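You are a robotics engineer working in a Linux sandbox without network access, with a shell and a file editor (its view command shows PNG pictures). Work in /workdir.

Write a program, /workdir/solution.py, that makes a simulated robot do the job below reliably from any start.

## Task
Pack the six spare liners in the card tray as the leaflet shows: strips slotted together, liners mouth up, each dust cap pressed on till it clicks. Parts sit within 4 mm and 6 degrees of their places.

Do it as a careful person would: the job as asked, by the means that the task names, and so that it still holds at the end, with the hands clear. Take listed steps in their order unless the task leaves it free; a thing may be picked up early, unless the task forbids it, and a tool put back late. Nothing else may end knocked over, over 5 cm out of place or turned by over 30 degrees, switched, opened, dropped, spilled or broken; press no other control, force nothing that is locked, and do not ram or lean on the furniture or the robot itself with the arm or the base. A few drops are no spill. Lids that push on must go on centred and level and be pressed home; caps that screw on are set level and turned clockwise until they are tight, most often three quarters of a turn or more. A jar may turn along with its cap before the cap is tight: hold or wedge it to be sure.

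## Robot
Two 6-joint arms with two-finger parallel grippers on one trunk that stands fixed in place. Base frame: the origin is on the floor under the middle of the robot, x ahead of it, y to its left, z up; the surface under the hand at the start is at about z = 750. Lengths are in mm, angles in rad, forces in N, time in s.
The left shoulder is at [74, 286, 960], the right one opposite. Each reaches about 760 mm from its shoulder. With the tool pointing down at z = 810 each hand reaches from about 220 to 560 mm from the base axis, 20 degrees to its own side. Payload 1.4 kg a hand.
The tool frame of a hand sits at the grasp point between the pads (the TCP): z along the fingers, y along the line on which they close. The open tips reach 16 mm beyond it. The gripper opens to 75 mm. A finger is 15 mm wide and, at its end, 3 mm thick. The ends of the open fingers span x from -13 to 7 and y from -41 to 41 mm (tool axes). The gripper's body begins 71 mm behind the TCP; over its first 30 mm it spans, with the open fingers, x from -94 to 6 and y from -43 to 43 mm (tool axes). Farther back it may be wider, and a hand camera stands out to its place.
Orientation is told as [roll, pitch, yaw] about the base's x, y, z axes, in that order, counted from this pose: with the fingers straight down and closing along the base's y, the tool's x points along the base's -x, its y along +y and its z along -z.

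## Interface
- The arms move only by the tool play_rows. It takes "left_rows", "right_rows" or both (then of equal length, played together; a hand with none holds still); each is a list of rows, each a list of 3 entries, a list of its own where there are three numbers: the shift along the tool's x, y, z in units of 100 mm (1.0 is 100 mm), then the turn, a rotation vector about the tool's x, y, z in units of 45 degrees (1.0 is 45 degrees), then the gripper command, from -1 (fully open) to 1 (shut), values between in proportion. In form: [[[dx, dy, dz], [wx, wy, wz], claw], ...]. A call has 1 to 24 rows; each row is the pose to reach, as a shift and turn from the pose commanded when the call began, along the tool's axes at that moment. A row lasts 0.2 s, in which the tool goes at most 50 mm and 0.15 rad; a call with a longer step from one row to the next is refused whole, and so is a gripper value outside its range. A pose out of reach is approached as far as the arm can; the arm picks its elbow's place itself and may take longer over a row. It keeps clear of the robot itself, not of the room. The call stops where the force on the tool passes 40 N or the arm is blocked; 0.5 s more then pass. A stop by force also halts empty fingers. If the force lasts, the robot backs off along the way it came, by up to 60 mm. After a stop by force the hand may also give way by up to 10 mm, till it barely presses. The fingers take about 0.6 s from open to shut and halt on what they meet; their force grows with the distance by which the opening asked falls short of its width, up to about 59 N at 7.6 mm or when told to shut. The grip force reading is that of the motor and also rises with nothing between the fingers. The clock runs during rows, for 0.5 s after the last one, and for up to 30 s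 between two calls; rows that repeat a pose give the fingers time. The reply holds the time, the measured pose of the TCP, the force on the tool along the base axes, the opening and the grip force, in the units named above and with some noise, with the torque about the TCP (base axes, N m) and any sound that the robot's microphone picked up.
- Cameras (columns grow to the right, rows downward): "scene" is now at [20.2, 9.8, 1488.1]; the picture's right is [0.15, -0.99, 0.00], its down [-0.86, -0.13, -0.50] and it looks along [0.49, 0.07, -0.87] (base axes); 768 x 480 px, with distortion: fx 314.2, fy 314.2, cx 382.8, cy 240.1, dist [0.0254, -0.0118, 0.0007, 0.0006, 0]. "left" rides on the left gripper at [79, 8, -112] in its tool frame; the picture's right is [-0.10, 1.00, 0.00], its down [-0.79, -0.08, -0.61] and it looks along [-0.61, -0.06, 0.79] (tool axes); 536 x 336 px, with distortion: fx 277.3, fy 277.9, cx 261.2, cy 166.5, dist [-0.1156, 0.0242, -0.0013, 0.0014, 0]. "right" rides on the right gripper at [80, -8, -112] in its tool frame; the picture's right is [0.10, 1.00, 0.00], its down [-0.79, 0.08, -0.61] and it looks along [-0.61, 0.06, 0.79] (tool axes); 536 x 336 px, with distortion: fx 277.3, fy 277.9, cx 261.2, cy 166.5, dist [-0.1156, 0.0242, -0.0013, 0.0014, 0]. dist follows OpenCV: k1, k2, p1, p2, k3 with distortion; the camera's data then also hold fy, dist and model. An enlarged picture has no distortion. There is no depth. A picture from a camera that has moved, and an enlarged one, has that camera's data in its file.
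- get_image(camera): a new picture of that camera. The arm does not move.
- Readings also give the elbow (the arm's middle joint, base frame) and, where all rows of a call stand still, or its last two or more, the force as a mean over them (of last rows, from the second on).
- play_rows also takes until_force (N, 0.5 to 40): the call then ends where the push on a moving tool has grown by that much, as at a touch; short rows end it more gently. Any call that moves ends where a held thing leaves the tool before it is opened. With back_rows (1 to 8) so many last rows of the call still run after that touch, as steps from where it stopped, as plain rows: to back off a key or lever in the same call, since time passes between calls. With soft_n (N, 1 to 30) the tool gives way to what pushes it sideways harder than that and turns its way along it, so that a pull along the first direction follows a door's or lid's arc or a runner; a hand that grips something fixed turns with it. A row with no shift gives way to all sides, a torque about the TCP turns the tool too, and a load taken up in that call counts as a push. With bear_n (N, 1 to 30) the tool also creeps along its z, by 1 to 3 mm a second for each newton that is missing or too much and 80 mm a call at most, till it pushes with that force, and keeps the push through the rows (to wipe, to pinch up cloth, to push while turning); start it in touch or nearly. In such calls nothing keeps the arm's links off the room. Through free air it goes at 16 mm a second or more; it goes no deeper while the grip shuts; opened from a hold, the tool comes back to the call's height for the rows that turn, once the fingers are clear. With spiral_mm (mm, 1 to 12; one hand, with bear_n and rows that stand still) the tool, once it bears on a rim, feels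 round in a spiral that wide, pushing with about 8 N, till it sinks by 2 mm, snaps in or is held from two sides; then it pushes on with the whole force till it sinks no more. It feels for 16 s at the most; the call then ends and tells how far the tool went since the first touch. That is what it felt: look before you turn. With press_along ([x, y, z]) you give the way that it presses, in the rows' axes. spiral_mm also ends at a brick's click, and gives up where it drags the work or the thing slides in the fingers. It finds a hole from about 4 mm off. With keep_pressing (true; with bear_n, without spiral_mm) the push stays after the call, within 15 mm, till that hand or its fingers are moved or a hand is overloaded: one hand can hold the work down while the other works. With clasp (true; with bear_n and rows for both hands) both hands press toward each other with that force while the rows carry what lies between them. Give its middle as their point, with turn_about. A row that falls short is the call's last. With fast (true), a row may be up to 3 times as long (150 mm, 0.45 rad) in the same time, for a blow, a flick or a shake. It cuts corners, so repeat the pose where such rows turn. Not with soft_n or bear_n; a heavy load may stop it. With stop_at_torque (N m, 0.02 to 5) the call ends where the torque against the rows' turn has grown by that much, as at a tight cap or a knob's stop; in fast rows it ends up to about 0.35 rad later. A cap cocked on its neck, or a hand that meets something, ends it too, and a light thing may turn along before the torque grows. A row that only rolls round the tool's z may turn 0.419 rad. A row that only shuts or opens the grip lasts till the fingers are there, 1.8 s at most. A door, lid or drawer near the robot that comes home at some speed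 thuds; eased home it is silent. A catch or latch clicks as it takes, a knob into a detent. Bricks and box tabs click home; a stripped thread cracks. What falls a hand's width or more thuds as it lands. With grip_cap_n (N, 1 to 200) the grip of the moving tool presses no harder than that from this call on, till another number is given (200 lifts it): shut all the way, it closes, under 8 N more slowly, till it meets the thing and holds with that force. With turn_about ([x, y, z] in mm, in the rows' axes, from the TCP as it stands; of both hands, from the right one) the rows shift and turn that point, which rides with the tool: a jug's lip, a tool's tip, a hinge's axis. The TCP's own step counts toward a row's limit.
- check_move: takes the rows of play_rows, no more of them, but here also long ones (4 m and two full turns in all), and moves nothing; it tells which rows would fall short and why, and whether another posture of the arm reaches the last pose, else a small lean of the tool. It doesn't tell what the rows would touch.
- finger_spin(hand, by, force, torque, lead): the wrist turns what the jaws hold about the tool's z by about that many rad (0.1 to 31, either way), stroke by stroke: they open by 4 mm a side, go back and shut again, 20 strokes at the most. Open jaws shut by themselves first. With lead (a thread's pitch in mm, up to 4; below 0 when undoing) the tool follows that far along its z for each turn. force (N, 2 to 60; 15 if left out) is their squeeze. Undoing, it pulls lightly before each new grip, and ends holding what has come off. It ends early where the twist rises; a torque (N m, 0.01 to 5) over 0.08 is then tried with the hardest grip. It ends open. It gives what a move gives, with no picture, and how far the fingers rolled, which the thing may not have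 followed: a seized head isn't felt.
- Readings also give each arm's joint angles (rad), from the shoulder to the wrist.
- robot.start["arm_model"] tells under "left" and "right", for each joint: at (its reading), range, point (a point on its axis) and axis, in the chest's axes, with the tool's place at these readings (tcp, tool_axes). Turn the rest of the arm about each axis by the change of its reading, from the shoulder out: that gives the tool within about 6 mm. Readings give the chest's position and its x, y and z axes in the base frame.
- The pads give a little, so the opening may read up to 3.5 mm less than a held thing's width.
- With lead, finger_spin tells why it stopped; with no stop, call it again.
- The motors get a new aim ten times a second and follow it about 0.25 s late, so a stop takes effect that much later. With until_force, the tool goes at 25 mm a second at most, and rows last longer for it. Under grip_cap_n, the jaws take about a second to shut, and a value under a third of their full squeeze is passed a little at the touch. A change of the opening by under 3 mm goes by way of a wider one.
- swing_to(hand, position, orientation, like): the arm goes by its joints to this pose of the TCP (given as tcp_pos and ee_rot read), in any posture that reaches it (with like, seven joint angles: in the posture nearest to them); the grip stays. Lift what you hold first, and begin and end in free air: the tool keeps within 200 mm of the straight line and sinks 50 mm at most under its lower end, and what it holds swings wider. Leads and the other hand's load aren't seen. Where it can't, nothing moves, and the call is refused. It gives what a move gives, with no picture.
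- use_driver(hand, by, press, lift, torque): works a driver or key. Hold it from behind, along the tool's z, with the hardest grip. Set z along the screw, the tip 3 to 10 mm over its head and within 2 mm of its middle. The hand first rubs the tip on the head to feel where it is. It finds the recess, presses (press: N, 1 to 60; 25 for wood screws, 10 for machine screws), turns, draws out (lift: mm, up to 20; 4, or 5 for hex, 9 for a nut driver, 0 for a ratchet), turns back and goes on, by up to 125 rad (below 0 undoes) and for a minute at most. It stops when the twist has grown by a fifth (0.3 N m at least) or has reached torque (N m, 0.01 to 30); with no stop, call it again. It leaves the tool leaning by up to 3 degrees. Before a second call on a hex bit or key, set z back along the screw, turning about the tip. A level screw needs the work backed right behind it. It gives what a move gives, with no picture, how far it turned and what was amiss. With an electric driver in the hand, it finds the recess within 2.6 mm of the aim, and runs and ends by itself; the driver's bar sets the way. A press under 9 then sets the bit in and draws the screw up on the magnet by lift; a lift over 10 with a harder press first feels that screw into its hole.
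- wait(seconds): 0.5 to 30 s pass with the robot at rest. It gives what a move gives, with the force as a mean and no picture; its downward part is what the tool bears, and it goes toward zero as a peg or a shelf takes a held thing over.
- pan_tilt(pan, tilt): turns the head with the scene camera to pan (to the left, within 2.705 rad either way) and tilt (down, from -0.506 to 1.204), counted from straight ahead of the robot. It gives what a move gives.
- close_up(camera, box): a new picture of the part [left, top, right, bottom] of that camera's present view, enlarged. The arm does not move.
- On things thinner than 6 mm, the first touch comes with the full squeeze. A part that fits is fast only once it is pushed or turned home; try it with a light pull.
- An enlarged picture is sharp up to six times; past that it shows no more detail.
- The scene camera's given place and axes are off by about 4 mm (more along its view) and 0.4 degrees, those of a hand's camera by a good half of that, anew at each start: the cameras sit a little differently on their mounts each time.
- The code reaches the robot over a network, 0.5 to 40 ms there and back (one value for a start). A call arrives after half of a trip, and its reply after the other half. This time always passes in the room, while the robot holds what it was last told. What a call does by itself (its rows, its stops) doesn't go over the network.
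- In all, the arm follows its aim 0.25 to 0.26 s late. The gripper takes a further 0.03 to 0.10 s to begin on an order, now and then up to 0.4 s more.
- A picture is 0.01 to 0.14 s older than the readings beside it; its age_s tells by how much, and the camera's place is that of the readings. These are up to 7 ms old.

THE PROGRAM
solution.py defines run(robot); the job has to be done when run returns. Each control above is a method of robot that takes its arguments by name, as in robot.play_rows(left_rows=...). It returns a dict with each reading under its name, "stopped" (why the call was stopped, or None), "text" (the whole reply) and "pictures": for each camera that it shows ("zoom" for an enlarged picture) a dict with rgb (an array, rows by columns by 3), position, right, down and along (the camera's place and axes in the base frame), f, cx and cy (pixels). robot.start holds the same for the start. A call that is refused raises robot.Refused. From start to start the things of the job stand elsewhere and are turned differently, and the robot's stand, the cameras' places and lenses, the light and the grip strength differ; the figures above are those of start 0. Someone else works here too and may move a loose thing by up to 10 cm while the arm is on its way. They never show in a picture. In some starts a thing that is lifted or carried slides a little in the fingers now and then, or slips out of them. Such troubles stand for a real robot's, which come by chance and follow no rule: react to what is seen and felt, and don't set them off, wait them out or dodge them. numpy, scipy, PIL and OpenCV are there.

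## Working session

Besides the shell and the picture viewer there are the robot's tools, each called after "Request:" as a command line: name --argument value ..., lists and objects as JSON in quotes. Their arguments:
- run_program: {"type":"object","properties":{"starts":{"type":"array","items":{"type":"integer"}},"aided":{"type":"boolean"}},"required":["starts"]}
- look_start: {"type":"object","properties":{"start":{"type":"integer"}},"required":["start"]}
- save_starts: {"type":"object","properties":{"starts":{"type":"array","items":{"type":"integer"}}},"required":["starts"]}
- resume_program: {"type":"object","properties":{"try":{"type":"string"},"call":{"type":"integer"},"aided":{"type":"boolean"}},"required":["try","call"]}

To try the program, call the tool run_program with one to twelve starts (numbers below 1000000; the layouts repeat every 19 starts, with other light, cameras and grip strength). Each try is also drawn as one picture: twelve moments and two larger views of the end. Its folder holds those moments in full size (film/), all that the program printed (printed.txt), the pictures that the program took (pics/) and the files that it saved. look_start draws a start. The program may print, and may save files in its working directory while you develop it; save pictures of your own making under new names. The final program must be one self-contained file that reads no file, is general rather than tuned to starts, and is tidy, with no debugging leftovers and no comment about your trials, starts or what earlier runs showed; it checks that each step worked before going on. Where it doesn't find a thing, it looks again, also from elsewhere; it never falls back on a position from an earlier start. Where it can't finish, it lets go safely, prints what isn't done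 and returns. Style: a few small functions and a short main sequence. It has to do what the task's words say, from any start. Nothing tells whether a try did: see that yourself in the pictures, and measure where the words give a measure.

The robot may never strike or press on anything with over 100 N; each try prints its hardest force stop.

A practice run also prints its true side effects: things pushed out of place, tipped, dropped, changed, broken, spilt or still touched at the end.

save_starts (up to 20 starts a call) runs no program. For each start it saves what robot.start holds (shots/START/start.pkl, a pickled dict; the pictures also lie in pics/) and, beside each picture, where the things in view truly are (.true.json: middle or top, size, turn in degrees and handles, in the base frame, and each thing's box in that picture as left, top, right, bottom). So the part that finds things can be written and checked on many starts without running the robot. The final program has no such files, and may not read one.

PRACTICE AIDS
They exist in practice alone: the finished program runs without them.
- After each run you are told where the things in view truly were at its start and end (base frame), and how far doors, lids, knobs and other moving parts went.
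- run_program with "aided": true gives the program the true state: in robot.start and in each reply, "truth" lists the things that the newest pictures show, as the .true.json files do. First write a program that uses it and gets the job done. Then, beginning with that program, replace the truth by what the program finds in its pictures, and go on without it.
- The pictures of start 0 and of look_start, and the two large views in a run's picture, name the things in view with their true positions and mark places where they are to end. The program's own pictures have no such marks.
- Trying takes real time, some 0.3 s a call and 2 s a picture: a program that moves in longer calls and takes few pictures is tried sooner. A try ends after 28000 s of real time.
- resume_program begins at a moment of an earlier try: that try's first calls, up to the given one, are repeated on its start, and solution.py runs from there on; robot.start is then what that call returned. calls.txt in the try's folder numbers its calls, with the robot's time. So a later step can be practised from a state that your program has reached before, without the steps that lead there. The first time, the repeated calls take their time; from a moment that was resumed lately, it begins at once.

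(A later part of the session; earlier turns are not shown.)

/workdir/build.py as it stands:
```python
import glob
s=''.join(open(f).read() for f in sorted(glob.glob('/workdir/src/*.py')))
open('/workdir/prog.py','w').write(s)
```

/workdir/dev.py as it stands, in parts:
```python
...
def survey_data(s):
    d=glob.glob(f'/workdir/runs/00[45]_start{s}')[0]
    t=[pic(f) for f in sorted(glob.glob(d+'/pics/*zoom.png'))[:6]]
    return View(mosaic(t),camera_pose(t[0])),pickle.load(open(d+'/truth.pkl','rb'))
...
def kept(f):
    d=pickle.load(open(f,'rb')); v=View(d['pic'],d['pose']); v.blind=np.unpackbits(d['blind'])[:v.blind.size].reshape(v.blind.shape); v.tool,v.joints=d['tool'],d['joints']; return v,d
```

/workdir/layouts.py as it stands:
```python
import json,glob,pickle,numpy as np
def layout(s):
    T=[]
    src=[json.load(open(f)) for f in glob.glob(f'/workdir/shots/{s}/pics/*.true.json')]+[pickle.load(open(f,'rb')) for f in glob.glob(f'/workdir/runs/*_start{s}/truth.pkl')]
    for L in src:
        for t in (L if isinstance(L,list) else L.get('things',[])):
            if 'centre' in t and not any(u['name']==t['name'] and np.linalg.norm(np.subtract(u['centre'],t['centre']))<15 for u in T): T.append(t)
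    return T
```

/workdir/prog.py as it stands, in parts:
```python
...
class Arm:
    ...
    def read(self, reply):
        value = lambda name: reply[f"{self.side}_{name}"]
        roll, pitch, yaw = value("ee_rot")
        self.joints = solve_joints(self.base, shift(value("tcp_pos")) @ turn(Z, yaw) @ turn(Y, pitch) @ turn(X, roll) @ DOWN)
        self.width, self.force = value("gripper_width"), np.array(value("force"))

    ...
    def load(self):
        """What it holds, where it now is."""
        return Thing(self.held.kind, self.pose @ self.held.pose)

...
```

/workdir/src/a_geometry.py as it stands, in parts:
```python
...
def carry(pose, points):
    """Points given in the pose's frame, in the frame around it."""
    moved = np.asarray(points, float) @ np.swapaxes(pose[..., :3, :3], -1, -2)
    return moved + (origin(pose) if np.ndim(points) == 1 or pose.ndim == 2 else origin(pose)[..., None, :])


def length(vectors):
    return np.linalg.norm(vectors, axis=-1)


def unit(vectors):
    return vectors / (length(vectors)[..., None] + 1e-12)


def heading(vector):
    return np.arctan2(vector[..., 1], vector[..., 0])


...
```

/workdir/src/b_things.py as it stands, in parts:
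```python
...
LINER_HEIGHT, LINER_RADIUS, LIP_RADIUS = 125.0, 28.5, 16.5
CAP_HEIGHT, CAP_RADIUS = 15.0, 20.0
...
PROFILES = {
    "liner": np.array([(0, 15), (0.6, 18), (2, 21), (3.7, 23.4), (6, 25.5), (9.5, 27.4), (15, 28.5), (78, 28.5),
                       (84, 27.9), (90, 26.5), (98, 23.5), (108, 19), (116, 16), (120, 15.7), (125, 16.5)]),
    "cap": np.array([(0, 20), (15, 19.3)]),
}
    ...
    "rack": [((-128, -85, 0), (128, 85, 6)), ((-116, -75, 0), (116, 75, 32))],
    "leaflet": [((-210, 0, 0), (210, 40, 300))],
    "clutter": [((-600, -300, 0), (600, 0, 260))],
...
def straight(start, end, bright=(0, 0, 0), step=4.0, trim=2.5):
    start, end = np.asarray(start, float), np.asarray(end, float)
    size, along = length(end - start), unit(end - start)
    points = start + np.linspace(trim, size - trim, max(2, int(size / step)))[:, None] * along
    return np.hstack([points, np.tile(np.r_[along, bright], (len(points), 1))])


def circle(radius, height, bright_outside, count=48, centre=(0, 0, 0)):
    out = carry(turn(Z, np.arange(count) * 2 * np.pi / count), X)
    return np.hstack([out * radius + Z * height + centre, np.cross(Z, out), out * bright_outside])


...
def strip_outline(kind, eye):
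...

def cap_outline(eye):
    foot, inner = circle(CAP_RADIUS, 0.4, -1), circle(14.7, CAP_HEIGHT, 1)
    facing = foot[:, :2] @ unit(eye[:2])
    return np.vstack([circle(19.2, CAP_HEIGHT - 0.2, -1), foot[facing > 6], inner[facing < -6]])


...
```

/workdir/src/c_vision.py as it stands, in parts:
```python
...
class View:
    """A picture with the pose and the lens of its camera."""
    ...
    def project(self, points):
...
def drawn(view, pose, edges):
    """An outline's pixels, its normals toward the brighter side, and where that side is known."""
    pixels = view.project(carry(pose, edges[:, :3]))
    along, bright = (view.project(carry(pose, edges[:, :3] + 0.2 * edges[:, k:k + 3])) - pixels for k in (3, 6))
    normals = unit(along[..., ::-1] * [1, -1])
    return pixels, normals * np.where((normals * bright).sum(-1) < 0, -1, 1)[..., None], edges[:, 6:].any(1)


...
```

Request:
run_program --starts '[19,20,21,22,23,24,25,26,27,28]' --aided true

```text
start 19: the program ran to its end; ended at 13 s after 11 calls; force stops 0; side effects: none; picture: runs/024_start19/film.png
truly, at the start (base frame, mm): brown card tray middle [430.0, -77.0, 777.0], turned -62.0 degrees; long card strip middle [560.0, -320.0, 789.0], turned -90.0 degrees; short card strip middle [470.0, -320.0, 789.0], turned -90.0 degrees; short card strip middle [515.0, -320.0, 789.0], turned -90.0 degrees; spare glass liner middle [683.0, 171.0, 812.0], turned 131.0 degrees; spare glass liner middle [544.0, 430.0, 812.0], turned -168.0 degrees; spare glass liner middle [360.0, 129.0, 812.0], turned 77.0 degrees; spare glass liner middle [618.0, 257.0, 812.0], turned -85.0 degrees; spare glass liner middle [359.0, 420.0, 812.0], turned -69.0 degrees; spare glass liner middle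 [327.0, 286.0, 812.0], turned -132.0 degrees; yellow dust cap middle [520.0, -475.0, 758.0], turned 81.0 degrees; yellow dust cap middle [616.0, -356.0, 758.0], turned -84.0 degrees; yellow dust cap middle [624.0, -239.0, 758.0], turned 176.0 degrees; yellow dust cap middle [319.0, -395.0, 758.0], turned -61.0 degrees; yellow dust cap middle [334.0, -307.0, 758.0], turned -24.0 degrees; yellow dust cap middle [259.0, -210.0, 758.0], turned -65.0 degrees
truly, at the end (base frame, mm): brown card tray middle [430.0, -77.0, 777.0], turned -62.0 degrees; long card strip middle [560.0, -320.0, 789.0], turned -90.0 degrees; short card strip middle [470.0, -320.0, 789.0], turned -90.0 degrees; short card strip middle [515.0, -320.0, 789.0], turned -90.0 degrees; spare glass liner middle [683.0, 171.0, 812.0], turned 131.0 degrees; spare glass liner middle [544.0, 430.0, 812.0], turned -168.0 degrees; spare glass liner middle [360.0, 129.0, 812.0], turned 77.0 degrees; spare glass liner middle [618.0, 257.0, 812.0], turned -85.0 degrees; spare glass liner middle [359.0, 420.0, 812.0], turned -69.0 degrees; spare glass liner middle [327.0, 286.0, 812.0], turned -132.0 degrees; yellow dust cap middle [520.0, -475.0, 758.0], turned 81.0 degrees; yellow dust cap middle [616.0, -356.0, 758.0], turned -84.0 degrees; yellow dust cap middle [624.0, -239.0, 758.0], turned 176.0 degrees; yellow dust cap middle [319.0, -395.0, 758.0], turned -61.0 degrees; yellow dust cap middle [334.0, -307.0, 758.0], turned -24.0 degrees; yellow dust cap middle [259.0, -210.0, 758.0], turned -65.0 degrees

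start 20: the program ran to its end; ended at 14 s after 12 calls; force stops 0; side effects: none; picture: runs/024_start20/film.png
truly, at the start (base frame, mm): brown card tray middle [491.0, 127.0, 777.0], turned -94.0 degrees; long card strip middle [610.0, -170.0, 789.0], turned -90.0 degrees; short card strip middle [520.0, -170.0, 789.0], turned -90.0 degrees; short card strip middle [565.0, -170.0, 789.0], turned -90.0 degrees; spare glass liner middle [334.0, 475.0, 812.0], turned -110.0 degrees; spare glass liner middle [350.0, 207.0, 812.0], turned 101.0 degrees; spare glass liner middle [625.0, 174.0, 812.0], turned 31.0 degrees; spare glass liner middle [481.0, 581.0, 812.0], turned 33.0 degrees; spare glass liner middle [681.0, 335.0, 812.0], turned -14.0 degrees; spare glass liner middle [383.0, 329.0, 812.0], turned -143.0 degrees; yellow dust cap middle [556.0, -36.0, 758.0], turned 6.0 degrees; yellow dust cap middle [350.0, 115.0, 758.0], turned 0.0 degrees; yellow dust cap middle [438.0, -349.0, 758.0], turned 0.0 degrees; yellow dust cap middle [617.0, 94.0, 758.0], turned 173.0 degrees; yellow dust cap middle [332.0, -188.0, 758.0], turned -33.0 degrees; yellow dust cap middle [351.0, -62.0, 758.0], turned -65.0 degrees
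truly, at the end (base frame, mm): brown card tray middle [491.0, 127.0, 777.0], turned -94.0 degrees; long card strip middle [610.0, -170.0, 789.0], turned -90.0 degrees; short card strip middle [520.0, -170.0, 789.0], turned -90.0 degrees; short card strip middle [565.0, -170.0, 789.0], turned -90.0 degrees; spare glass liner middle [334.0, 475.0, 812.0], turned -110.0 degrees; spare glass liner middle [350.0, 207.0, 812.0], turned 101.0 degrees; spare glass liner middle [625.0, 174.0, 812.0], turned 31.0 degrees; spare glass liner middle [481.0, 581.0, 812.0], turned 33.0 degrees; spare glass liner middle [681.0, 335.0, 812.0], turned -14.0 degrees; spare glass liner middle [383.0, 329.0, 812.0], turned -143.0 degrees; yellow dust cap middle [556.0, -36.0, 758.0], turned 6.0 degrees; yellow dust cap middle [350.0, 115.0, 758.0], turned 0.0 degrees; yellow dust cap middle [438.0, -349.0, 758.0], turned 0.0 degrees; yellow dust cap middle [617.0, 94.0, 758.0], turned 173.0 degrees; yellow dust cap middle [332.0, -188.0, 758.0], turned -33.0 degrees; yellow dust cap middle [351.0, -62.0, 758.0], turned -65.0 degrees

start 21: the program ran to its end; ended at 12 s after 11 calls; force stops 0; side effects: none; picture: runs/024_start21/film.png
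truly, at the start (base frame, mm): brown card tray middle [544.0, 88.0, 777.0], turned -100.0 degrees; long card strip middle [610.0, -170.0, 789.0], turned -90.0 degrees; short card strip middle [520.0, -170.0, 789.0], turned -90.0 degrees; short card strip middle [565.0, -170.0, 789.0], turned -90.0 degrees; spare glass liner middle [337.0, 311.0, 812.0], turned -23.0 degrees; spare glass liner middle [633.0, 370.0, 813.0], turned -150.0 degrees; spare glass liner middle [368.0, 141.0, 812.0], turned -41.0 degrees; spare glass liner middle [532.0, 546.0, 813.0], turned 129.0 degrees; spare glass liner middle [367.0, 413.0, 812.0], turned -169.0 degrees; spare glass liner middle [375.0, 225.0, 778.0], turned -84.0 degrees; yellow dust cap middle [352.0, 0.0, 758.0], turned -156.0 degrees; yellow dust cap middle [368.0, -231.0, 758.0], turned 160.0 degrees; yellow dust cap middle [363.0, -74.0, 758.0], turned -167.0 degrees; yellow dust cap middle [506.0, -284.0, 758.0], turned -28.0 degrees; yellow dust cap middle [688.0, -217.0, 758.0], turned -164.0 degrees; yellow dust cap middle [305.0, -152.0, 758.0], turned 83.0 degrees
truly, at the end (base frame, mm): brown card tray middle [544.0, 88.0, 777.0], turned -100.0 degrees; long card strip middle [610.0, -170.0, 789.0], turned -90.0 degrees; short card strip middle [520.0, -170.0, 789.0], turned -90.0 degrees; short card strip middle [565.0, -170.0, 789.0], turned -90.0 degrees; spare glass liner middle [337.0, 311.0, 812.0], turned -23.0 degrees; spare glass liner middle [633.0, 370.0, 813.0], turned -150.0 degrees; spare glass liner middle [368.0, 141.0, 812.0], turned -41.0 degrees; spare glass liner middle [532.0, 546.0, 813.0], turned 129.0 degrees; spare glass liner middle [367.0, 413.0, 812.0], turned -169.0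 degrees; spare glass liner middle [375.0, 225.0, 778.0], turned -84.0 degrees; yellow dust cap middle [352.0, 0.0, 758.0], turned -156.0 degrees; yellow dust cap middle [368.0, -231.0, 758.0], turned 160.0 degrees; yellow dust cap middle [363.0, -74.0, 758.0], turned -167.0 degrees; yellow dust cap middle [506.0, -284.0, 758.0], turned -28.0 degrees; yellow dust cap middle [688.0, -217.0, 758.0], turned -164.0 degrees; yellow dust cap middle [305.0, -152.0, 758.0], turned 83.0 degrees

start 22: the program ran to its end; ended at 16 s after 12 calls; force stops 0; side effects: none; picture: runs/024_start22/film.png
truly, at the start (base frame, mm): brown card tray middle [446.0, 33.0, 777.0], turned -89.0 degrees; long card strip middle [560.0, -220.0, 789.0], turned -90.0 degrees; short card strip middle [470.0, -220.0, 789.0], turned -90.0 degrees; short card strip middle [515.0, -220.0, 789.0], turned -90.0 degrees; spare glass liner middle [291.0, 37.0, 812.0], turned 177.0 degrees; spare glass liner middle [302.0, 342.0, 812.0], turned -174.0 degrees; spare glass liner middle [318.0, 224.0, 812.0], turned -145.0 degrees; spare glass liner middle [698.0, 388.0, 812.0], turned -136.0 degrees; spare glass liner middle [586.0, 70.0, 812.0], turned -116.0 degrees; yellow dust cap middle [267.0, -46.0, 758.0], turned -11.0 degrees; yellow dust cap middle [447.0, -374.0, 758.0], turned 19.0 degrees; yellow dust cap middle [333.0, -240.0, 758.0], turned -100.0 degrees; yellow dust cap middle [594.0, -74.0, 758.0], turned -48.0 degrees; yellow dust cap middle [307.0, -124.0, 758.0], turned 64.0 degrees; yellow dust cap middle [316.0, -307.0, 758.0], turned -159.0 degrees
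truly, at the end (base frame, mm): brown card tray middle [446.0, 33.0, 777.0], turned -89.0 degrees; long card strip middle [560.0, -220.0, 789.0], turned -90.0 degrees; short card strip middle [470.0, -220.0, 789.0], turned -90.0 degrees; short card strip middle [515.0, -220.0, 789.0], turned -90.0 degrees; spare glass liner middle [290.0, 510.0, 812.0], turned 161.0 degrees; spare glass liner middle [291.0, 37.0, 812.0], turned 177.0 degrees; spare glass liner middle [302.0, 342.0, 812.0], turned -174.0 degrees; spare glass liner middle [318.0, 224.0, 812.0], turned -145.0 degrees; spare glass liner middle [698.0, 388.0, 812.0], turned -136.0 degrees; spare glass liner middle [586.0, 70.0, 812.0], turned -116.0 degrees; yellow dust cap middle [267.0, -46.0, 758.0], turned -11.0 degrees; yellow dust cap middle [447.0, -374.0, 758.0], turned 19.0 degrees; yellow dust cap middle [333.0, -240.0, 758.0], turned -100.0 degrees; yellow dust cap middle [594.0, -74.0, 758.0], turned -48.0 degrees; yellow dust cap middle [307.0, -124.0, 758.0], turned 64.0 degrees; yellow dust cap middle [316.0, -307.0, 758.0], turned -159.0 degrees

start 23: the program ran to its end; ended at 12 s after 11 calls; force stops 0; side effects: none; picture: runs/024_start23/film.png
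truly, at the start (base frame, mm): brown card tray middle [511.0, 54.0, 777.0], turned 7.0 degrees; long card strip middle [660.0, -120.0, 789.0], turned -90.0 degrees; short card strip middle [570.0, -120.0, 789.0], turned -90.0 degrees; short card strip middle [615.0, -120.0, 789.0], turned -90.0 degrees; spare glass liner middle [399.0, 220.0, 812.0], turned -1.0 degrees; spare glass liner middle [394.0, 302.0, 812.0], turned -82.0 degrees; spare glass liner middle [534.0, 358.0, 818.0], turned -90.0 degrees; spare glass liner middle [654.0, 239.0, 812.0], turned -110.0 degrees; spare glass liner middle [431.0, 389.0, 812.0], turned -74.0 degrees; yellow dust cap middle [703.0, 87.0, 758.0], turned 85.0 degrees; yellow dust cap middle [451.0, -90.0, 758.0], turned -95.0 degrees; yellow dust cap middle [469.0, -309.0, 758.0], turned 165.0 degrees; yellow dust cap middle [522.0, 186.0, 758.0], turned 142.0 degrees; yellow dust cap middle [425.0, -155.0, 758.0], turned -155.0 degrees; yellow dust cap middle [546.0, -247.0, 758.0], turned 80.0 degrees; small red jug middle [431.0, -789.0, 842.0], turned -70.0 degrees
truly, at the end (base frame, mm): brown card tray middle [511.0, 54.0, 777.0], turned 7.0 degrees; long card strip middle [660.0, -120.0, 789.0], turned -90.0 degrees; short card strip middle [570.0, -120.0, 789.0], turned -90.0 degrees; short card strip middle [615.0, -120.0, 789.0], turned -90.0 degrees; spare glass liner middle [399.0, 220.0, 812.0], turned -1.0 degrees; spare glass liner middle [394.0, 302.0, 812.0], turned -82.0 degrees; spare glass liner middle [534.0, 358.0, 818.0], turned -90.0 degrees; spare glass liner middle [717.0, 403.0, 812.0], turned -147.0 degrees; spare glass liner middle [654.0, 239.0, 812.0], turned -110.0 degrees; spare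 glass liner middle [431.0, 389.0, 812.0], turned -74.0 degrees; yellow dust cap middle [703.0, 87.0, 758.0], turned 85.0 degrees; yellow dust cap middle [451.0, -90.0, 758.0], turned -95.0 degrees; yellow dust cap middle [469.0, -309.0, 758.0], turned 165.0 degrees; yellow dust cap middle [522.0, 186.0, 758.0], turned 142.0 degrees; yellow dust cap middle [425.0, -155.0, 758.0], turned -155.0 degrees; yellow dust cap middle [546.0, -247.0, 758.0], turned 80.0 degrees

start 24: the program ran to its end; ended at 13 s after 11 calls; force stops 0; side effects: none; picture: runs/024_start24/film.png
truly, at the start (base frame, mm): brown card tray middle [457.0, 80.0, 777.0], turned 79.0 degrees; long card strip middle [560.0, -220.0, 789.0], turned -90.0 degrees; short card strip middle [470.0, -220.0, 789.0], turned -90.0 degrees; short card strip middle [515.0, -220.0, 789.0], turned -90.0 degrees; spare glass liner middle [328.0, 435.0, 812.0], turned 3.0 degrees; spare glass liner middle [301.0, 162.0, 812.0], turned 111.0 degrees; spare glass liner middle [279.0, 77.0, 812.0], turned 179.0 degrees; spare glass liner middle [296.0, 247.0, 812.0], turned -171.0 degrees; spare glass liner middle [625.0, 369.0, 812.0], turned 66.0 degrees; spare glass liner middle [630.0, 248.0, 805.0], turned 163.0 degrees; yellow dust cap middle [407.0, -108.0, 758.0], turned -90.0 degrees; yellow dust cap middle [392.0, -353.0, 758.0], turned 17.0 degrees; yellow dust cap middle [274.0, -243.0, 758.0], turned -55.0 degrees; yellow dust cap middle [540.0, -389.0, 758.0], turned -78.0 degrees; yellow dust cap middle [338.0, -107.0, 758.0], turned 160.0 degrees; yellow dust cap middle [351.0, -231.0, 758.0], turned -46.0 degrees
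truly, at the end (base frame, mm): brown card tray middle [457.0, 80.0, 777.0], turned 79.0 degrees; long card strip middle [560.0, -220.0, 789.0], turned -90.0 degrees; short card strip middle [470.0, -220.0, 789.0], turned -90.0 degrees; short card strip middle [515.0, -220.0, 789.0], turned -90.0 degrees; spare glass liner middle [328.0, 435.0, 812.0], turned 3.0 degrees; spare glass liner middle [301.0, 162.0, 812.0], turned 111.0 degrees; spare glass liner middle [279.0, 77.0, 812.0], turned 179.0 degrees; spare glass liner middle [296.0, 247.0, 812.0], turned -171.0 degrees; spare glass liner middle [625.0, 369.0, 812.0], turned 66.0 degrees; spare glass liner middle [630.0, 248.0, 805.0], turned 163.0 degrees; yellow dust cap middle [407.0, -108.0, 758.0], turned -90.0 degrees; yellow dust cap middle [392.0, -353.0, 758.0], turned 17.0 degrees; yellow dust cap middle [274.0, -243.0, 758.0], turned -55.0 degrees; yellow dust cap middle [540.0, -389.0, 758.0], turned -78.0 degrees; yellow dust cap middle [338.0, -107.0, 758.0], turned 160.0 degrees; yellow dust cap middle [351.0, -231.0, 758.0], turned -46.0 degrees

start 25: the program ran to its end; ended at 14 s after 12 calls; force stops 0; side effects: none; picture: runs/024_start25/film.png
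truly, at the start (base frame, mm): brown card tray middle [412.0, 41.0, 777.0], turned -155.0 degrees; long card strip middle [560.0, -270.0, 789.0], turned -90.0 degrees; short card strip middle [470.0, -270.0, 789.0], turned -90.0 degrees; short card strip middle [515.0, -270.0, 789.0], turned -90.0 degrees; spare glass liner middle [306.0, 250.0, 812.0], turned -59.0 degrees; spare glass liner middle [434.0, 290.0, 818.0], turned -90.0 degrees; spare glass liner middle [338.0, 390.0, 812.0], turned 23.0 degrees; spare glass liner middle [526.0, 495.0, 812.0], turned 136.0 degrees; spare glass liner middle [693.0, 351.0, 812.0], turned -3.0 degrees; spare glass liner middle [599.0, 14.0, 812.0], turned -99.0 degrees; yellow dust cap middle [350.0, -266.0, 758.0], turned -135.0 degrees; yellow dust cap middle [324.0, -110.0, 758.0], turned 35.0 degrees; yellow dust cap middle [307.0, -361.0, 758.0], turned 98.0 degrees; yellow dust cap middle [342.0, -194.0, 758.0], turned 175.0 degrees; yellow dust cap middle [519.0, -149.0, 758.0], turned 1.0 degrees; yellow dust cap middle [702.0, -223.0, 758.0], turned 126.0 degrees
truly, at the end (base frame, mm): brown card tray middle [412.0, 41.0, 777.0], turned -155.0 degrees; long card strip middle [560.0, -270.0, 789.0], turned -90.0 degrees; short card strip middle [470.0, -270.0, 789.0], turned -90.0 degrees; short card strip middle [515.0, -270.0, 789.0], turned -90.0 degrees; spare glass liner middle [306.0, 250.0, 812.0], turned -59.0 degrees; spare glass liner middle [434.0, 290.0, 818.0], turned -90.0 degrees; spare glass liner middle [338.0, 390.0, 812.0], turned 23.0 degrees; spare glass liner middle [526.0, 495.0, 812.0], turned 136.0 degrees; spare glass liner middle [693.0, 351.0, 812.0], turned -3.0 degrees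; spare glass liner middle [599.0, 14.0, 812.0], turned -99.0 degrees; yellow dust cap middle [350.0, -266.0, 758.0], turned -135.0 degrees; yellow dust cap middle [324.0, -110.0, 758.0], turned 35.0 degrees; yellow dust cap middle [307.0, -361.0, 758.0], turned 98.0 degrees; yellow dust cap middle [342.0, -194.0, 758.0], turned 175.0 degrees; yellow dust cap middle [519.0, -149.0, 758.0], turned 1.0 degrees; yellow dust cap middle [702.0, -223.0, 758.0], turned 126.0 degrees

start 26: the program ran to its end; ended at 16 s after 12 calls; force stops 0; side effects: none; picture: runs/024_start26/film.png
truly, at the start (base frame, mm): brown card tray middle [445.0, 60.0, 777.0], turned -90.0 degrees; long card strip middle [560.0, -220.0, 789.0], turned -90.0 degrees; short card strip middle [470.0, -220.0, 789.0], turned -90.0 degrees; short card strip middle [515.0, -220.0, 789.0], turned -90.0 degrees; spare glass liner middle [632.0, 429.0, 812.0], turned 47.0 degrees; spare glass liner middle [470.0, 532.0, 812.0], turned 118.0 degrees; spare glass liner middle [309.0, 179.0, 812.0], turned 14.0 degrees; spare glass liner middle [313.0, 297.0, 812.0], turned -128.0 degrees; spare glass liner middle [574.0, 104.0, 813.0], turned 89.0 degrees; spare glass liner middle [624.0, 149.0, 778.0], turned 42.0 degrees; yellow dust cap middle [414.0, -101.0, 758.0], turned -110.0 degrees; yellow dust cap middle [276.0, -204.0, 758.0], turned 154.0 degrees; yellow dust cap middle [362.0, -215.0, 758.0], turned -106.0 degrees; yellow dust cap middle [308.0, -93.0, 758.0], turned -92.0 degrees; yellow dust cap middle [305.0, 85.0, 758.0], turned -27.0 degrees; yellow dust cap middle [365.0, -364.0, 758.0], turned -110.0 degrees
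truly, at the end (base frame, mm): brown card tray middle [445.0, 60.0, 777.0], turned -90.0 degrees; long card strip middle [560.0, -220.0, 789.0], turned -90.0 degrees; short card strip middle [470.0, -220.0, 789.0], turned -90.0 degrees; short card strip middle [515.0, -220.0, 789.0], turned -90.0 degrees; spare glass liner middle [632.0, 429.0, 812.0], turned 47.0 degrees; spare glass liner middle [470.0, 532.0, 812.0], turned 118.0 degrees; spare glass liner middle [309.0, 179.0, 812.0], turned 14.0 degrees; spare glass liner middle [313.0, 297.0, 812.0], turned -128.0 degrees; spare glass liner middle [574.0, 104.0, 813.0], turned 89.0 degrees; spare glass liner middle [624.0, 149.0, 778.0], turned 42.0 degrees; yellow dust cap middle [414.0, -101.0, 758.0], turned -110.0 degrees; yellow dust cap middle [276.0, -204.0, 758.0], turned 154.0 degrees; yellow dust cap middle [362.0, -215.0, 758.0], turned -106.0 degrees; yellow dust cap middle [308.0, -93.0, 758.0], turned -92.0 degrees; yellow dust cap middle [305.0, 85.0, 758.0], turned -27.0 degrees; yellow dust cap middle [365.0, -364.0, 758.0], turned -110.0 degrees

start 27: the program ran to its end; ended at 13 s after 11 calls; force stops 0; side effects: none; picture: runs/024_start27/film.png
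truly, at the start (base frame, mm): brown card tray middle [410.0, 13.0, 777.0], turned 90.0 degrees; long card strip middle [610.0, -220.0, 789.0], turned -90.0 degrees; short card strip middle [520.0, -220.0, 789.0], turned -90.0 degrees; short card strip middle [565.0, -220.0, 789.0], turned -90.0 degrees; spare glass liner middle [353.0, 362.0, 812.0], turned -102.0 degrees; spare glass liner middle [565.0, 89.0, 812.0], turned 97.0 degrees; spare glass liner middle [423.0, 167.0, 812.0], turned 7.0 degrees; spare glass liner middle [382.0, 273.0, 812.0], turned 32.0 degrees; spare glass liner middle [401.0, 508.0, 812.0], turned -144.0 degrees; spare glass liner middle [720.0, 402.0, 812.0], turned 153.0 degrees; yellow dust cap middle [433.0, -138.0, 758.0], turned 37.0 degrees; yellow dust cap middle [529.0, -103.0, 758.0], turned 48.0 degrees; yellow dust cap middle [435.0, -403.0, 758.0], turned -114.0 degrees; yellow dust cap middle [548.0, -13.0, 758.0], turned 38.0 degrees; yellow dust cap middle [712.0, -196.0, 758.0], turned 92.0 degrees; yellow dust cap middle [325.0, -200.0, 758.0], turned -7.0 degrees
truly, at the end (base frame, mm): brown card tray middle [410.0, 13.0, 777.0], turned 90.0 degrees; long card strip middle [610.0, -220.0, 789.0], turned -90.0 degrees; short card strip middle [520.0, -220.0, 789.0], turned -90.0 degrees; short card strip middle [565.0, -220.0, 789.0], turned -90.0 degrees; spare glass liner middle [353.0, 362.0, 812.0], turned -102.0 degrees; spare glass liner middle [565.0, 89.0, 812.0], turned 97.0 degrees; spare glass liner middle [423.0, 167.0, 812.0], turned 7.0 degrees; spare glass liner middle [382.0, 273.0, 812.0], turned 32.0 degrees; spare glass liner middle [401.0, 508.0, 812.0], turned -144.0 degrees; spare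 glass liner middle [720.0, 402.0, 812.0], turned 153.0 degrees; yellow dust cap middle [433.0, -138.0, 758.0], turned 37.0 degrees; yellow dust cap middle [529.0, -103.0, 758.0], turned 48.0 degrees; yellow dust cap middle [435.0, -403.0, 758.0], turned -114.0 degrees; yellow dust cap middle [548.0, -13.0, 758.0], turned 38.0 degrees; yellow dust cap middle [712.0, -196.0, 758.0], turned 92.0 degrees; yellow dust cap middle [325.0, -200.0, 758.0], turned -7.0 degrees

start 28: the program ran to its end; ended at 15 s after 11 calls; force stops 0; side effects: none; picture: runs/024_start28/film.png
truly, at the start (base frame, mm): brown card tray middle [371.0, 138.0, 777.0], turned 90.0 degrees; long card strip middle [510.0, -170.0, 789.0], turned -90.0 degrees; short card strip middle [420.0, -170.0, 789.0], turned -90.0 degrees; short card strip middle [465.0, -170.0, 789.0], turned -90.0 degrees; spare glass liner middle [365.0, 618.0, 812.0], turned -101.0 degrees; spare glass liner middle [264.0, 376.0, 812.0], turned 169.0 degrees; spare glass liner middle [246.0, 163.0, 812.0], turned 75.0 degrees; spare glass liner middle [641.0, 453.0, 812.0], turned -153.0 degrees; spare glass liner middle [466.0, 390.0, 818.0], turned -90.0 degrees; spare glass liner middle [466.0, 308.0, 818.0], turned -90.0 degrees; yellow dust cap middle [325.0, -156.0, 758.0], turned 19.0 degrees; yellow dust cap middle [467.0, -15.0, 758.0], turned -54.0 degrees; yellow dust cap middle [348.0, -38.0, 758.0], turned -167.0 degrees; yellow dust cap middle [534.0, 102.0, 758.0], turned -16.0 degrees; yellow dust cap middle [323.0, -278.0, 758.0], turned -67.0 degrees; yellow dust cap middle [557.0, 25.0, 758.0], turned -163.0 degrees
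truly, at the end (base frame, mm): brown card tray middle [371.0, 138.0, 777.0], turned 90.0 degrees; long card strip middle [510.0, -170.0, 789.0], turned -90.0 degrees; short card strip middle [420.0, -170.0, 789.0], turned -90.0 degrees; short card strip middle [465.0, -170.0, 789.0], turned -90.0 degrees; spare glass liner middle [365.0, 618.0, 812.0], turned -101.0 degrees; spare glass liner middle [264.0, 376.0, 812.0], turned 169.0 degrees; spare glass liner middle [246.0, 163.0, 812.0], turned 75.0 degrees; spare glass liner middle [641.0, 453.0, 812.0], turned -153.0 degrees; spare glass liner middle [466.0, 390.0, 818.0], turned -90.0 degrees; spare glass liner middle [466.0, 308.0, 818.0], turned -90.0 degrees; yellow dust cap middle [325.0, -156.0, 758.0], turned 19.0 degrees; yellow dust cap middle [467.0, -15.0, 758.0], turned -54.0 degrees; yellow dust cap middle [348.0, -38.0, 758.0], turned -167.0 degrees; yellow dust cap middle [534.0, 102.0, 758.0], turned -16.0 degrees; yellow dust cap middle [323.0, -278.0, 758.0], turned -67.0 degrees; yellow dust cap middle [557.0, 25.0, 758.0], turned -163.0 degrees
```

```bash
cd /workdir && python3 - <<'E'
import re
s=open('src/b_things.py').read()
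i=s.index('def cap_outline'); 
s=s[:i]+'''def leaflet_outline(eye):
    left, right = Y * 210, -Y * 210
    up = carry(LEAFLET_LEAN, 130 * Z)
    return np.vstack([straight(left, right, up), straight(left, left + up, -Y), straight(right, right + up, Y)])


def cap_outline(eye):
    """The silhouette: the near half of the foot and the far half of the top."""
    foot, top = circle(CAP_RADIUS, 0, -1, 72), circle(19.3, CAP_HEIGHT - 0.7, -1, 72)
    return np.vstack([foot[foot[:, :2] @ eye[:2] > CAP_RADIUS ** 2], top[top[:, :2] @ unit(eye[:2]) < -3]])


def lip_outline(eye):
    """The outer and the inner silhouette of the rolled lip; the eye may be an array of points."""
    middle = circle(14.75, LINER_HEIGHT - 2.2, 0, 36)
    out = unit(np.cross(middle[:, 3:6], eye[..., None, :] - middle[:, :3]))
    return np.concatenate([middle + np.concatenate([side * out, 0 * out, 0 * out], -1) for side in (2.2, -2.2)], -2)


def flank_outline(eye):
    """The silhouette of a liner's body; the eye may be an array of points."""
    heights = np.tile(np.r_[1, 2.5, 5, 8, 12:116:5], 2)
    radii, above = (np.interp(heights + rise, *PROFILES["liner"].T) for rise in (0, 0.1))
    slopes = (above - radii) * 10
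    aside = np.arccos(np.clip((radii + slopes * (eye[..., 2:] - heights)) / length(eye[..., None, :2]), -1, 1))
    angles = heading(eye)[..., None] + aside * np.repeat([1, -1], len(heights) // 2)
    out = np.stack([np.cos(angles), np.sin(angles), 0 * angles], -1)
    points = out * radii[:, None] + Z * heights[:, None]
    return np.concatenate([points, unit(np.cross(out - Z * slopes[:, None], points - eye[..., None, :])), 0 * out], -1)


def liner_outline(eye):
    return np.concatenate([lip_outline(eye), flank_outline(eye)], -2)


OUTLINES = {"tray": tray_outline, "holder": holder_outline, "rack": rack_outline, "leaflet": leaflet_outline,
            "cap": cap_outline, "liner": liner_outline, "long strip": lambda eye: strip_outline("long strip", eye),
            "short strip": lambda eye: strip_outline("short strip", eye)}
'''
s=s.replace('''def leaflet_outline(eye):
    left, right = Y * 210, -Y * 210
    up = carry(LEAFLET_LEAN, 130 * Z)
''','''def leaflet_outline(eye):
    left, right, up = Y * 210, -Y * 210, 130 * Z
''').replace('"leaflet": [((-210, 0, 0), (210, 40, 300))]','"leaflet": [((0, -210, 0), (40, 210, 300))]')
open('src/b_things.py','w').write(s)
s=open('src/c_vision.py').read()
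s=s.replace('''    pixels = view.project(carry(pose, edges[:, :3]))
    along, bright = (view.project(carry(pose, edges[:, :3] + 0.2 * edges[:, k:k + 3])) - pixels for k in (3, 6))''','''    pixels = view.project(carry(pose, edges[..., :3]))
    along, bright = (view.project(carry(pose, edges[..., :3] + 0.2 * edges[..., k:k + 3])) - pixels for k in (3, 6))''').replace("[..., None], edges[:, 6:].any(1)","[..., None], edges[..., 6:].any(-1)")
open('src/c_vision.py','w').write(s)
E
python3 build.py; cat >> dev.py <<'E'
from layouts import layout
def surveys():
    for f in sorted(glob.glob('/workdir/runs/*/survey.pkl')):
        m,p,_=pickle.load(open(f,'rb')); yield int(f.split('start')[1].split('/')[0]),View(m,p)
    for s in (10,11,12,14,15,17,18): yield s,survey_data(s)[0]
E
cat > t.py <<'E'
from dev import *
for s in range(19):
    print(s,[(t['centre'],t['yaw']) for t in layout(s) if t['name']=='leaflet'],end=' ')
print([t for t in layout(0) if 'cap' in t['name']][0]); print([t for t in layout(5) if 'liner' in t['name']][-1])
ims=[]
for n in ('002_held','018_held','026_held','001_cap','017_cap','025_cap'):
    v,d=kept(f'runs/023_start3/k/{n}.pkl')
    r,g,b=np.moveaxis(v.rgb.astype(np.float32),-1,0)
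    y=np.clip(np.minimum(r,g)-1.3*b,0,255)
    y=np.clip(y/np.maximum(cv2.dilate(cv2.GaussianBlur(y,(0,0),1),np.ones((7,7))),35),0,1)*200
    ims.append(np.dstack([y]*3).astype(np.uint8)[:330])
cv2.imwrite('v/a.png',np.vstack([np.hstack(ims[:3]),np.hstack(ims[3:])]))
E
python3 t.py
```

```text
0 [] 1 [] 2 [] 3 [] 4 [] 5 [] 6 [] 7 [] 8 [] 9 [([730.0, 110.0, 883.0], -97.0)] 10 [] 11 [] 12 [] 13 [] 14 [] 15 [] 16 [] 17 [] 18 [] {'name': 'yellow dust cap', 'centre': [520.0, -475.0, 758.0], 'size': [40.0, 39.0, 15.0], 'yaw': 81.0, 'tilt': 0, 'foot_top_z': [750.0, 765.0], 'box': [578, 231, 597, 247]}
{'name': 'spare glass liner', 'centre': [630.0, 248.0, 805.0], 'size': [57.0, 57.0, 125.0], 'yaw': 163.0, 'tilt': 48, 'foot_top_z': [738.0, 872.0]}
```

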